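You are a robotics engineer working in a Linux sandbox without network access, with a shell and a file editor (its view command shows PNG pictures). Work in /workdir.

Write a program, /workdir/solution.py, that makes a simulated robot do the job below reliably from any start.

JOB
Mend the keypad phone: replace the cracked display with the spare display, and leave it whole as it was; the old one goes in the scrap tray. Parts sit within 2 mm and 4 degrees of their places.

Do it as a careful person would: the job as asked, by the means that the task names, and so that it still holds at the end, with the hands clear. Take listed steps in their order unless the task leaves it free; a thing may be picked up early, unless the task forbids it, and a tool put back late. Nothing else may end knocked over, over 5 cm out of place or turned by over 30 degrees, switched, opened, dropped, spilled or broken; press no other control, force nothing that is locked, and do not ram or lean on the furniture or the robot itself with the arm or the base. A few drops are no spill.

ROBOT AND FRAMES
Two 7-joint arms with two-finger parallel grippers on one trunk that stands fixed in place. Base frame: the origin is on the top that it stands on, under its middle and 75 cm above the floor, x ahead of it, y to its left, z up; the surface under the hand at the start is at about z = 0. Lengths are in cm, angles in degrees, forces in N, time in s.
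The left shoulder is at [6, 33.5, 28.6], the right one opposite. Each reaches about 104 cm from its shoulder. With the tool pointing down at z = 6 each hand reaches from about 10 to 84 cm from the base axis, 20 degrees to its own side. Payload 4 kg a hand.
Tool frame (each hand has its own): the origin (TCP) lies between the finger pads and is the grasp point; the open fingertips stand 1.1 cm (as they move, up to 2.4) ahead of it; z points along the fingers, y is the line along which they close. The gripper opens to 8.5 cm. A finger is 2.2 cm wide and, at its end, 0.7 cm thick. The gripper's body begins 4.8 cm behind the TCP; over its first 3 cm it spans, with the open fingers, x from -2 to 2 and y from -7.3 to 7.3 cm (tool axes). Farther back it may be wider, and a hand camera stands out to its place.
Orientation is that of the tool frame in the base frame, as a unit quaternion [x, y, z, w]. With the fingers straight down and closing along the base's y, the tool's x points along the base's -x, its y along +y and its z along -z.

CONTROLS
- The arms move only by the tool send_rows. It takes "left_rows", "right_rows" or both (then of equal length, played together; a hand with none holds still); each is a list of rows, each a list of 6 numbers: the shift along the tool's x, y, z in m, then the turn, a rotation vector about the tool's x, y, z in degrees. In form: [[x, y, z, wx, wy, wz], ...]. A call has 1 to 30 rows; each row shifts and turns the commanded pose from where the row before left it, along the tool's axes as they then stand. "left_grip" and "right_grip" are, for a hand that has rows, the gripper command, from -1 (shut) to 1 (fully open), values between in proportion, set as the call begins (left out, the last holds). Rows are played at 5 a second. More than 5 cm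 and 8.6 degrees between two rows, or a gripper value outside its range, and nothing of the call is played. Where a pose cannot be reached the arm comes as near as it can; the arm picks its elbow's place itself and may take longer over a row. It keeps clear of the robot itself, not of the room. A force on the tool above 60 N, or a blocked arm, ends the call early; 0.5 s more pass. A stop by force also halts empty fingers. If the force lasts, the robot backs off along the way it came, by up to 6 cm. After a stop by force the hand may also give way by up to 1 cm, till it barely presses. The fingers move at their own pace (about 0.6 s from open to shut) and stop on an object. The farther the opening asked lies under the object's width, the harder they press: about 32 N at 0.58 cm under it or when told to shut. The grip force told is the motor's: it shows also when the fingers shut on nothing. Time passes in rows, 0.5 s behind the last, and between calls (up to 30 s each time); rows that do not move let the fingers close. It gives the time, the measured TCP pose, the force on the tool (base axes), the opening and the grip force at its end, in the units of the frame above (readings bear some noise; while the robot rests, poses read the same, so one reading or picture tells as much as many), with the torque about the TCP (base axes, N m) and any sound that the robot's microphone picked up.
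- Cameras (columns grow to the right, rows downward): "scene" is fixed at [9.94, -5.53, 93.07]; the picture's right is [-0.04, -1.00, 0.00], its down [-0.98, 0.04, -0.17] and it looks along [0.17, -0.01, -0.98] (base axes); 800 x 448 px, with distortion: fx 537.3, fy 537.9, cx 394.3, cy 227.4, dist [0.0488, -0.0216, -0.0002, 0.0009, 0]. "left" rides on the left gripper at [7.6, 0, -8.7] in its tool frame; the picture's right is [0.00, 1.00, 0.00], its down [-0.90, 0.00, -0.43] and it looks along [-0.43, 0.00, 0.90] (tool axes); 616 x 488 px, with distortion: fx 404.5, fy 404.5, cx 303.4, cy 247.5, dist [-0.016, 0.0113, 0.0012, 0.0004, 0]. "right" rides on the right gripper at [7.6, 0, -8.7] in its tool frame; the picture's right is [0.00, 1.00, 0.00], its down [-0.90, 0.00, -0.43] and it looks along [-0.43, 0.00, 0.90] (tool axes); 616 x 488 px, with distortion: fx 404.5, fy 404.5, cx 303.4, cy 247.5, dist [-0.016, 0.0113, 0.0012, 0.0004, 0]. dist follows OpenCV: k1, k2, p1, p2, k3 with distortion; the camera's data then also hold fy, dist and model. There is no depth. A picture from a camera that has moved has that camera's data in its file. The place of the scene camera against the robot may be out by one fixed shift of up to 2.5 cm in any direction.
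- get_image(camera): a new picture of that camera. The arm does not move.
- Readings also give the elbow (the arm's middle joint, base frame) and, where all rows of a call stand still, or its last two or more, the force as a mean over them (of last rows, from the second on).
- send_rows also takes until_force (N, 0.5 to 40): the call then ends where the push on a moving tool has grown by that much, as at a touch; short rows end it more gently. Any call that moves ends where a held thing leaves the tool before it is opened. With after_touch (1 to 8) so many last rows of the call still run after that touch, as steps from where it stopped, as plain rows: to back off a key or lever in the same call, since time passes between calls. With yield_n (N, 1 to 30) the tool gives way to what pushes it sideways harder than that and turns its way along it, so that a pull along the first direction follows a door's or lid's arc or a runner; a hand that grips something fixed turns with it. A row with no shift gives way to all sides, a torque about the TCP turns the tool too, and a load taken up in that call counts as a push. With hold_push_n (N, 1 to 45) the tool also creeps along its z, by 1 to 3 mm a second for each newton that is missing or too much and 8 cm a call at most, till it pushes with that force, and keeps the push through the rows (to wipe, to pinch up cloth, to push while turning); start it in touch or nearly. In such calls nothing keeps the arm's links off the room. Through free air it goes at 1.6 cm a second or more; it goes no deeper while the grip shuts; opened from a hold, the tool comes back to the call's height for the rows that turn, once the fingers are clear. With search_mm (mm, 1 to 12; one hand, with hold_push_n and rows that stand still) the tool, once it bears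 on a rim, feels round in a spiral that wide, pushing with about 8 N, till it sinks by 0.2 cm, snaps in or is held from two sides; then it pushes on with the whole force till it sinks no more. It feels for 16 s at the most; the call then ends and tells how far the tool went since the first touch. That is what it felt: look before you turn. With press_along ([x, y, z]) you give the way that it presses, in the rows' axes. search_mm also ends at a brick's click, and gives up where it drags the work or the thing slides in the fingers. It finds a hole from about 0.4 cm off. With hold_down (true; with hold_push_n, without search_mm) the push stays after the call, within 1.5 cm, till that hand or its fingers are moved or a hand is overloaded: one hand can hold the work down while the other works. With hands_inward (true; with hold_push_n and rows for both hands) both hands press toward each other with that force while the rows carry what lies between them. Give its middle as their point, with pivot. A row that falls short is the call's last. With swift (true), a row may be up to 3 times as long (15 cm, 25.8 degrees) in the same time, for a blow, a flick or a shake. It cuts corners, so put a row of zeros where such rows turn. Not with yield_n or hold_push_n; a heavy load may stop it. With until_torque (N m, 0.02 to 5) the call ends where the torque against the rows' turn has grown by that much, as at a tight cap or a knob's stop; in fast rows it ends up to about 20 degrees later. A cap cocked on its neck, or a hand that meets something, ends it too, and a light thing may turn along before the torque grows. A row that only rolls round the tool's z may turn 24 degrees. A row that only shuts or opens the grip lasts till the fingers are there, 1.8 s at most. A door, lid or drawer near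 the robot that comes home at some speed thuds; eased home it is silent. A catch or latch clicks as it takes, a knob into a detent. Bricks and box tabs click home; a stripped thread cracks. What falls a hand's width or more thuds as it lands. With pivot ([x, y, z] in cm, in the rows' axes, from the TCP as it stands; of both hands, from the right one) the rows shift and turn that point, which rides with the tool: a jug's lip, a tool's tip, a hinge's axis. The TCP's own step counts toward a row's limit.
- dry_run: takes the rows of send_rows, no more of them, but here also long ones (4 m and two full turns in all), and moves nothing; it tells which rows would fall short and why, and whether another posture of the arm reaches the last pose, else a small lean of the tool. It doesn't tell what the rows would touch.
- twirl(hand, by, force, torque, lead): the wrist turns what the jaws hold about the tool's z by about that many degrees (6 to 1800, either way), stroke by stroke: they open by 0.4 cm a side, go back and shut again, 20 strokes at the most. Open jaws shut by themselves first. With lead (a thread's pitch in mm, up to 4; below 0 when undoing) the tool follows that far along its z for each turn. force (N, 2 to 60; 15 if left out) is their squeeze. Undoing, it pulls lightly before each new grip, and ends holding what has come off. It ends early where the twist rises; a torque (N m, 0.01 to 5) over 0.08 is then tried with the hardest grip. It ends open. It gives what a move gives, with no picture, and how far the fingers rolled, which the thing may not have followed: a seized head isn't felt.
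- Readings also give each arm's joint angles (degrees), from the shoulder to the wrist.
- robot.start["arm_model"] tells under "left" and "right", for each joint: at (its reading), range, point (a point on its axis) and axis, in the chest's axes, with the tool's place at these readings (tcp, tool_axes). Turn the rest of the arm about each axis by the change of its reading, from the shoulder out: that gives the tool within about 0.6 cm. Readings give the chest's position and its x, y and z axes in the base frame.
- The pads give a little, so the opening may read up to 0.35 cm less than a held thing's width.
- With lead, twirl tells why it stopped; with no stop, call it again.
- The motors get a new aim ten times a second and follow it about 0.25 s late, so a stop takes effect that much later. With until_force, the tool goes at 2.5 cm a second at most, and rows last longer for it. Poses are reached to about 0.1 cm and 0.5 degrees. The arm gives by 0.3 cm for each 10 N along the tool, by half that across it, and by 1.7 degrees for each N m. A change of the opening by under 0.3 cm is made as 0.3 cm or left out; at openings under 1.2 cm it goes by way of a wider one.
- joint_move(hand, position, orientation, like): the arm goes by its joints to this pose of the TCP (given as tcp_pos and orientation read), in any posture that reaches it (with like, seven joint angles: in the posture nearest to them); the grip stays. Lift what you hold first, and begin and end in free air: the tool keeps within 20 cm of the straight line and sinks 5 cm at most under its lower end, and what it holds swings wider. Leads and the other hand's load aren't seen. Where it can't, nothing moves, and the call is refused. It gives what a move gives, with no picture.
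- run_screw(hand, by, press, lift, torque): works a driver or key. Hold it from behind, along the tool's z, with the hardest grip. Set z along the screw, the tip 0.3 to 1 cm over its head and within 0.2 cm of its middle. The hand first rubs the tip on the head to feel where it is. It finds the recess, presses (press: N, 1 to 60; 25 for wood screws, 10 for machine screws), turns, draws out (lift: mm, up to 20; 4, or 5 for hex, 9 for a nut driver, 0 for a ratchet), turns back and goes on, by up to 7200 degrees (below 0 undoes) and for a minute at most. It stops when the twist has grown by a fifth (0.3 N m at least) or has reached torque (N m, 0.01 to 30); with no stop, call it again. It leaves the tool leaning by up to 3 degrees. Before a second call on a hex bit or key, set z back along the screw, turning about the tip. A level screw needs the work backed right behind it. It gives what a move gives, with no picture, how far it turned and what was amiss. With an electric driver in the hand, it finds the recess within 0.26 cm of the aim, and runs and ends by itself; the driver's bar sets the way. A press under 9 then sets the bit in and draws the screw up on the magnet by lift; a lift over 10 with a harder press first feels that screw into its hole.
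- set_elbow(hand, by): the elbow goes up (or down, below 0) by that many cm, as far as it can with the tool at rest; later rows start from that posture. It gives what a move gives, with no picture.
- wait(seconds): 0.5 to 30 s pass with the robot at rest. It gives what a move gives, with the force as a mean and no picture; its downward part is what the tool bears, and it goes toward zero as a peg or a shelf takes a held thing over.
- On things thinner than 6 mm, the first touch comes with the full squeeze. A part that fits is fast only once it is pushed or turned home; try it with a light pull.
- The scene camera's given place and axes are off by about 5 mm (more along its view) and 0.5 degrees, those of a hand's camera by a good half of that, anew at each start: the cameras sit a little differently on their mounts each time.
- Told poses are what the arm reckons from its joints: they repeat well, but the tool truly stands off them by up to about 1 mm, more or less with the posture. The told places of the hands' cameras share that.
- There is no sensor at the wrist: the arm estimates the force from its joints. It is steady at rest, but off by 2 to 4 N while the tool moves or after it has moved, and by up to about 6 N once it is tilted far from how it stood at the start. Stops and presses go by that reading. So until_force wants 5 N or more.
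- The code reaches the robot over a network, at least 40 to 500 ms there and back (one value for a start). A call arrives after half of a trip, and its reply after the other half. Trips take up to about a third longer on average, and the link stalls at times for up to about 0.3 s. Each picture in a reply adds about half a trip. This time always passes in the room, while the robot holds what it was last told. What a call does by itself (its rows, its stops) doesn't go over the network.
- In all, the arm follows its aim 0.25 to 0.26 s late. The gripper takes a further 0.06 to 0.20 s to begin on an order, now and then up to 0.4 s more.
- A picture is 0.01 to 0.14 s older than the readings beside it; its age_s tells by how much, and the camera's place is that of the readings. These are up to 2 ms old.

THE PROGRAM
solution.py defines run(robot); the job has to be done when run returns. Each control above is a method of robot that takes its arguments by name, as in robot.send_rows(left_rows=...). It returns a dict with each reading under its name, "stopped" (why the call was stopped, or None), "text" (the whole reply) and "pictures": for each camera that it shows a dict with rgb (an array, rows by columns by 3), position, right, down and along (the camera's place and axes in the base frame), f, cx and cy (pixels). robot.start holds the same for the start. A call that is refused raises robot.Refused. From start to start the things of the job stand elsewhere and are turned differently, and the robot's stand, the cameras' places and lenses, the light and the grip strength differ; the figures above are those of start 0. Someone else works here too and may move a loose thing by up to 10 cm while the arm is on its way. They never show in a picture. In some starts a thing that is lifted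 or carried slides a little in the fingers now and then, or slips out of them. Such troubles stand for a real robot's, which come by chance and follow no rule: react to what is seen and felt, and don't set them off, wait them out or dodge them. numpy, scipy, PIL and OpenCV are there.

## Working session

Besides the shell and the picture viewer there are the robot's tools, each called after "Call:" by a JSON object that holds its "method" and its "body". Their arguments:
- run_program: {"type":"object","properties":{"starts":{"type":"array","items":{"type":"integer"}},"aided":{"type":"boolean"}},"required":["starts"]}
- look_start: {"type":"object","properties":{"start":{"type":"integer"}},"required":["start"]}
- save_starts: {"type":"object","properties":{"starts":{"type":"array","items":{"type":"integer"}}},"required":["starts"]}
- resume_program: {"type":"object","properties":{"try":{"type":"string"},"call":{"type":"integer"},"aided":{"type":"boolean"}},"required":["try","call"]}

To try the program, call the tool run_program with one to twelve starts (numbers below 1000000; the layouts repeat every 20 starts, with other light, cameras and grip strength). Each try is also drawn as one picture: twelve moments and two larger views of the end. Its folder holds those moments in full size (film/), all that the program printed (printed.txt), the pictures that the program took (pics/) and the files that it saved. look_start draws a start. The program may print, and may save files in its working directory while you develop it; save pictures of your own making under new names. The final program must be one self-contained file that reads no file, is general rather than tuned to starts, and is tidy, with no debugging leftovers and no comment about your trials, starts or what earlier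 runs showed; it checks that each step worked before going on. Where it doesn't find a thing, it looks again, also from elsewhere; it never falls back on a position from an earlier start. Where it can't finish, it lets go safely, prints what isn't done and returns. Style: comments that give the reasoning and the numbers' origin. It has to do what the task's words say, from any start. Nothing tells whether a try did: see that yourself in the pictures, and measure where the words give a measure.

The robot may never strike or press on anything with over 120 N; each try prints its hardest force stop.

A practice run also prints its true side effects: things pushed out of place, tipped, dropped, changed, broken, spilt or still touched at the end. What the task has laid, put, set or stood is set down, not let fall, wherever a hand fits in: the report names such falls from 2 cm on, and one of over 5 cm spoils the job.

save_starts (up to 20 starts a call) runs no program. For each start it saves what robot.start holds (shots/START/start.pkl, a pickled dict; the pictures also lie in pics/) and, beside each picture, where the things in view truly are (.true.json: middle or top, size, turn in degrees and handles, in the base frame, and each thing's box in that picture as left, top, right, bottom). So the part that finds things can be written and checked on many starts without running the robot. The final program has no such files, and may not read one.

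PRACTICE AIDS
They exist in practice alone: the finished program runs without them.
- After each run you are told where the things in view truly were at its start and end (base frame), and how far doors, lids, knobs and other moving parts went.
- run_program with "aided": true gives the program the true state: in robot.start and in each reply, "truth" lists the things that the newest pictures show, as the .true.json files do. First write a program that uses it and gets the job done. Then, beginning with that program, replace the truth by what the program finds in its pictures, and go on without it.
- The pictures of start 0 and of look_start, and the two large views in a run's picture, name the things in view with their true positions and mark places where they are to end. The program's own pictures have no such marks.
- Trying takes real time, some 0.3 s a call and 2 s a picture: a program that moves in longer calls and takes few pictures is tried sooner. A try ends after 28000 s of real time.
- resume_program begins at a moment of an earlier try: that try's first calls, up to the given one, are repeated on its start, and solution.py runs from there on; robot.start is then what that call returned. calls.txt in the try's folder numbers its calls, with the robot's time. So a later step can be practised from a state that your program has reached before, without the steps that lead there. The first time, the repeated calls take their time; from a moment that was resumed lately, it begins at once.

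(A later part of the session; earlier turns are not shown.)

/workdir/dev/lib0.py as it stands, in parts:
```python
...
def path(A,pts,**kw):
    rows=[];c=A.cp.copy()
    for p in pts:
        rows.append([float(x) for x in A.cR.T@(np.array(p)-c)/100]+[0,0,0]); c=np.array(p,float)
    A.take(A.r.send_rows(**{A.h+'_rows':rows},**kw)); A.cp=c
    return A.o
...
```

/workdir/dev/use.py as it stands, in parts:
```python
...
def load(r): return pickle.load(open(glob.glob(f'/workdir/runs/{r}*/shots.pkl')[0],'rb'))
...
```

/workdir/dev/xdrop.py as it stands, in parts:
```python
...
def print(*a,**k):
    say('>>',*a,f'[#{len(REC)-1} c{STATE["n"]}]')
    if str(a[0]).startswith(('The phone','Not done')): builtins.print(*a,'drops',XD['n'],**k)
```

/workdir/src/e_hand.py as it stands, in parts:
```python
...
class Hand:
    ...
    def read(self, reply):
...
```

View /workdir/runs/076_start426/film.png

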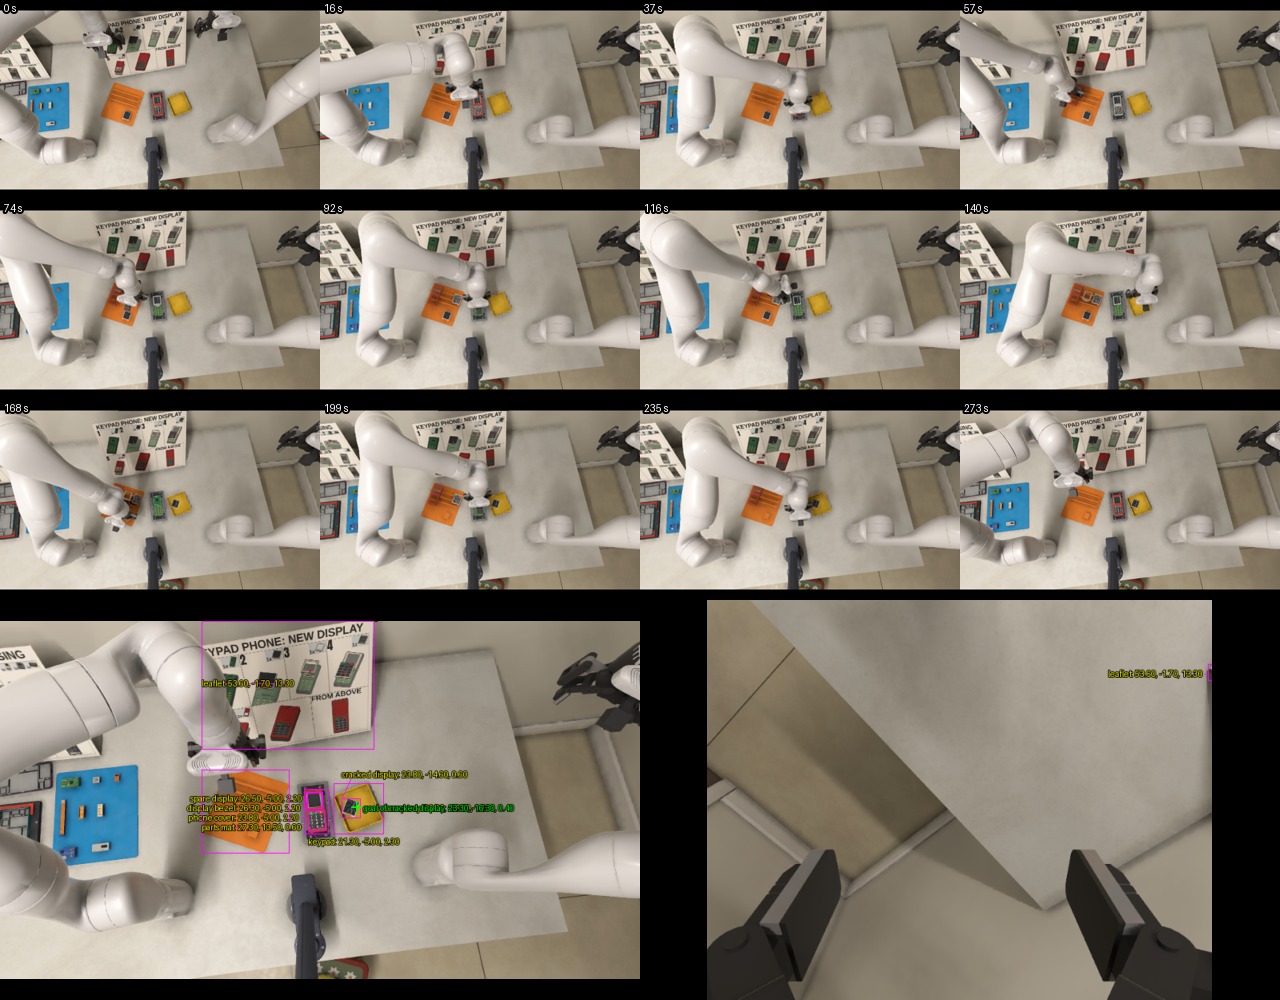

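View /tmp/ends.png

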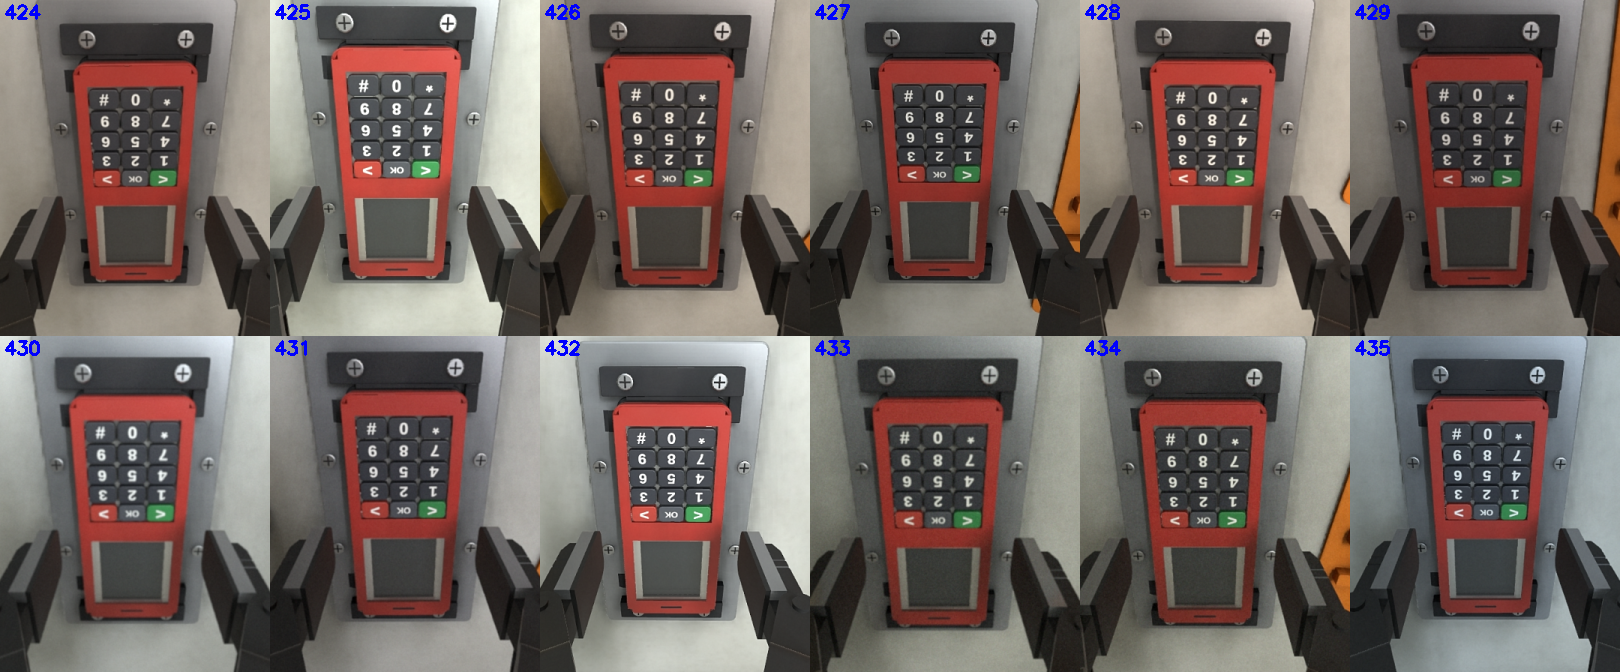

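```bash
cd /workdir && cut -c1-170 runs/076_start425/calls.txt | sed -n '150,270p' | grep -nE "until_force|force" | cut -c1-200 | head -50; head -3 runs/076_start425/calls.txt | cut -c1-300; tail -22 runs/076_start425/calls.txt | cut -c1-200
```

```text
1 0.9 s send_rows
2 4.1 s send_rows
3 6.6 s joint_move
244 293.6 s send_rows
245 293.7 s get_image
246 295.2 s send_rows
247 297.6 s send_rows
248 300.1 s send_rows
249 301.5 s send_rows
250 302.3 s send_rows
251 302.4 s get_image
252 304.6 s send_rows
253 304.7 s get_image
254 306.3 s send_rows
255 306.4 s get_image
256 307.6 s send_rows
257 309.5 s send_rows
258 309.6 s get_image
259 313.6 s send_rows
260 314.8 s send_rows
261 315.6 s send_rows
262 316.4 s send_rows
263 316.6 s get_image
264 317.8 s send_rows
265 319.6 s send_rows
```

```bash
cd /workdir && ls runs/076_start425/pics | grep -v json | tail -32 | tr '\n' ' '; python3 - <<'E'
import glob,os,json
r='/workdir/runs/076_start425'
print(); print(' '.join(l.split()[0]+':'+l.split()[1]+('i' if 'image' in l else 'd' if 'dry' in l else '') for l in open(r+'/calls.txt').read().splitlines()[135:]))
for p in sorted(glob.glob(r+'/pics/*_left.json'),key=lambda p:int(os.path.basename(p).split('_')[0]))[-32:]:
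    print(os.path.basename(p),[round(v,1) for v in json.load(open(p))['position']])
E
```

```text
182_left.png 187_left.png 190_left.png 196_left.png 198_left.png 201_left.png 204_left.png 209_left.png 215_left.png 221_left.png 223_left.png 229_left.png 231_left.png 234_left.png 237_left.png 240_left.png 243_left.png 247_left.png 252_left.png 258_left.png 260_left.png 266_left.png 268_left.png 270_left.png 274_left.png 278_left.png 280_left.png 286_left.png 289_left.png 291_left.png 294_left.png 299_left.png 
136:161.1 137:161.9 138:162.0i 139:163.8 140:163.9i 141:165.2 142:165.3i 143:166.4 144:168.4 145:168.6i 146:171.8 147:172.8 148:173.6 149:174.4 150:174.6i 151:176.3 152:180.7 153:181.6 154:182.9 155:183.0i 156:184.4 157:189.7 158:190.5 159:191.8 160:192.0i 161:193.1 162:193.2i 163:194.7 164:196.9 165:198.4 166:200.0 167:200.8 168:200.9i 169:201.9 170:202.0i 171:203.9 172:204.1i 173:205.1 174:207.5 175:207.6i 176:210.4 177:211.9 178:212.7 179:213.6 180:213.7i 181:215.3 182:219.6 183:220.4 184:221.7 185:221.8i 186:223.2 187:228.5 188:229.3 189:230.6 190:230.8i 191:231.9 192:232.1i 193:233.5 194:235.7 195:236.9 196:238.3 197:239.1 198:239.2i 199:240.3 200:240.4i 201:241.9 202:242.0i 203:243.1 204:245.4 205:245.5i 206:246.8 207:249.8 208:249.9i 209:251.3 210:253.4 211:253.5i 212:254.6 213:257.4 214:257.5i 215:260.5 216:261.5 217:262.3 218:263.1 219:263.2i 220:264.9 221:269.6 222:270.4 223:271.7 224:271.8i 225:273.7 226:273.8i 227:275.1 228:277.1 229:278.3 230:279.7 231:280.6 232:280.7i 233:282.4 234:282.5i 235:283.8 236:283.9i 237:285.1 238:287.5 239:287.6i 240:288.9 241:289.7 242:290.5 243:290.6i 244:293.6 245:293.7i 246:295.2 247:297.6 248:300.1 249:301.5 250:302.3 251:302.4i 252:304.6 253:304.7i 254:306.3 255:306.4i 256:307.6 257:309.5 258:309.6i 259:313.6 260:314.8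 261:315.6 262:316.4 263:316.6i 264:317.8 265:319.6
182_left.json [23.8, -5.0, 15.1]
187_left.json [23.8, -5.0, 15.1]
190_left.json [23.9, -5.0, 14.9]
196_left.json [23.9, -5.1, 14.2]
198_left.json [23.8, -5.2, 14.0]
201_left.json [23.9, -5.2, 13.4]
204_left.json [23.9, -5.0, 12.8]
209_left.json [23.9, -5.1, 14.9]
215_left.json [23.9, -4.9, 15.1]
221_left.json [24.0, -5.1, 15.2]
223_left.json [23.9, -5.0, 14.9]
229_left.json [24.0, -5.0, 14.2]
231_left.json [24.0, -5.3, 14.4]
234_left.json [24.0, -5.2, 13.4]
237_left.json [24.0, -5.2, 12.8]
240_left.json [24.1, -4.9, 13.0]
243_left.json [24.1, -5.0, 13.5]
247_left.json [24.0, -5.1, 12.8]
252_left.json [23.9, -5.0, 14.9]
258_left.json [23.9, -4.9, 15.1]
260_left.json [23.8, 5.4, 15.0]
266_left.json [23.8, 5.5, 14.6]
268_left.json [18.6, -5.0, 14.6]
270_left.json [18.5, -5.0, 13.9]
274_left.json [18.6, -5.0, 13.3]
278_left.json [18.6, -5.0, 14.9]
280_left.json [19.1, 16.2, 15.0]
286_left.json [19.1, 16.2, 14.4]
289_left.json [21.4, -5.1, 14.3]
291_left.json [21.4, -5.1, 13.4]
294_left.json [21.4, -5.0, 12.9]
299_left.json [21.3, -5.1, 14.8]
```

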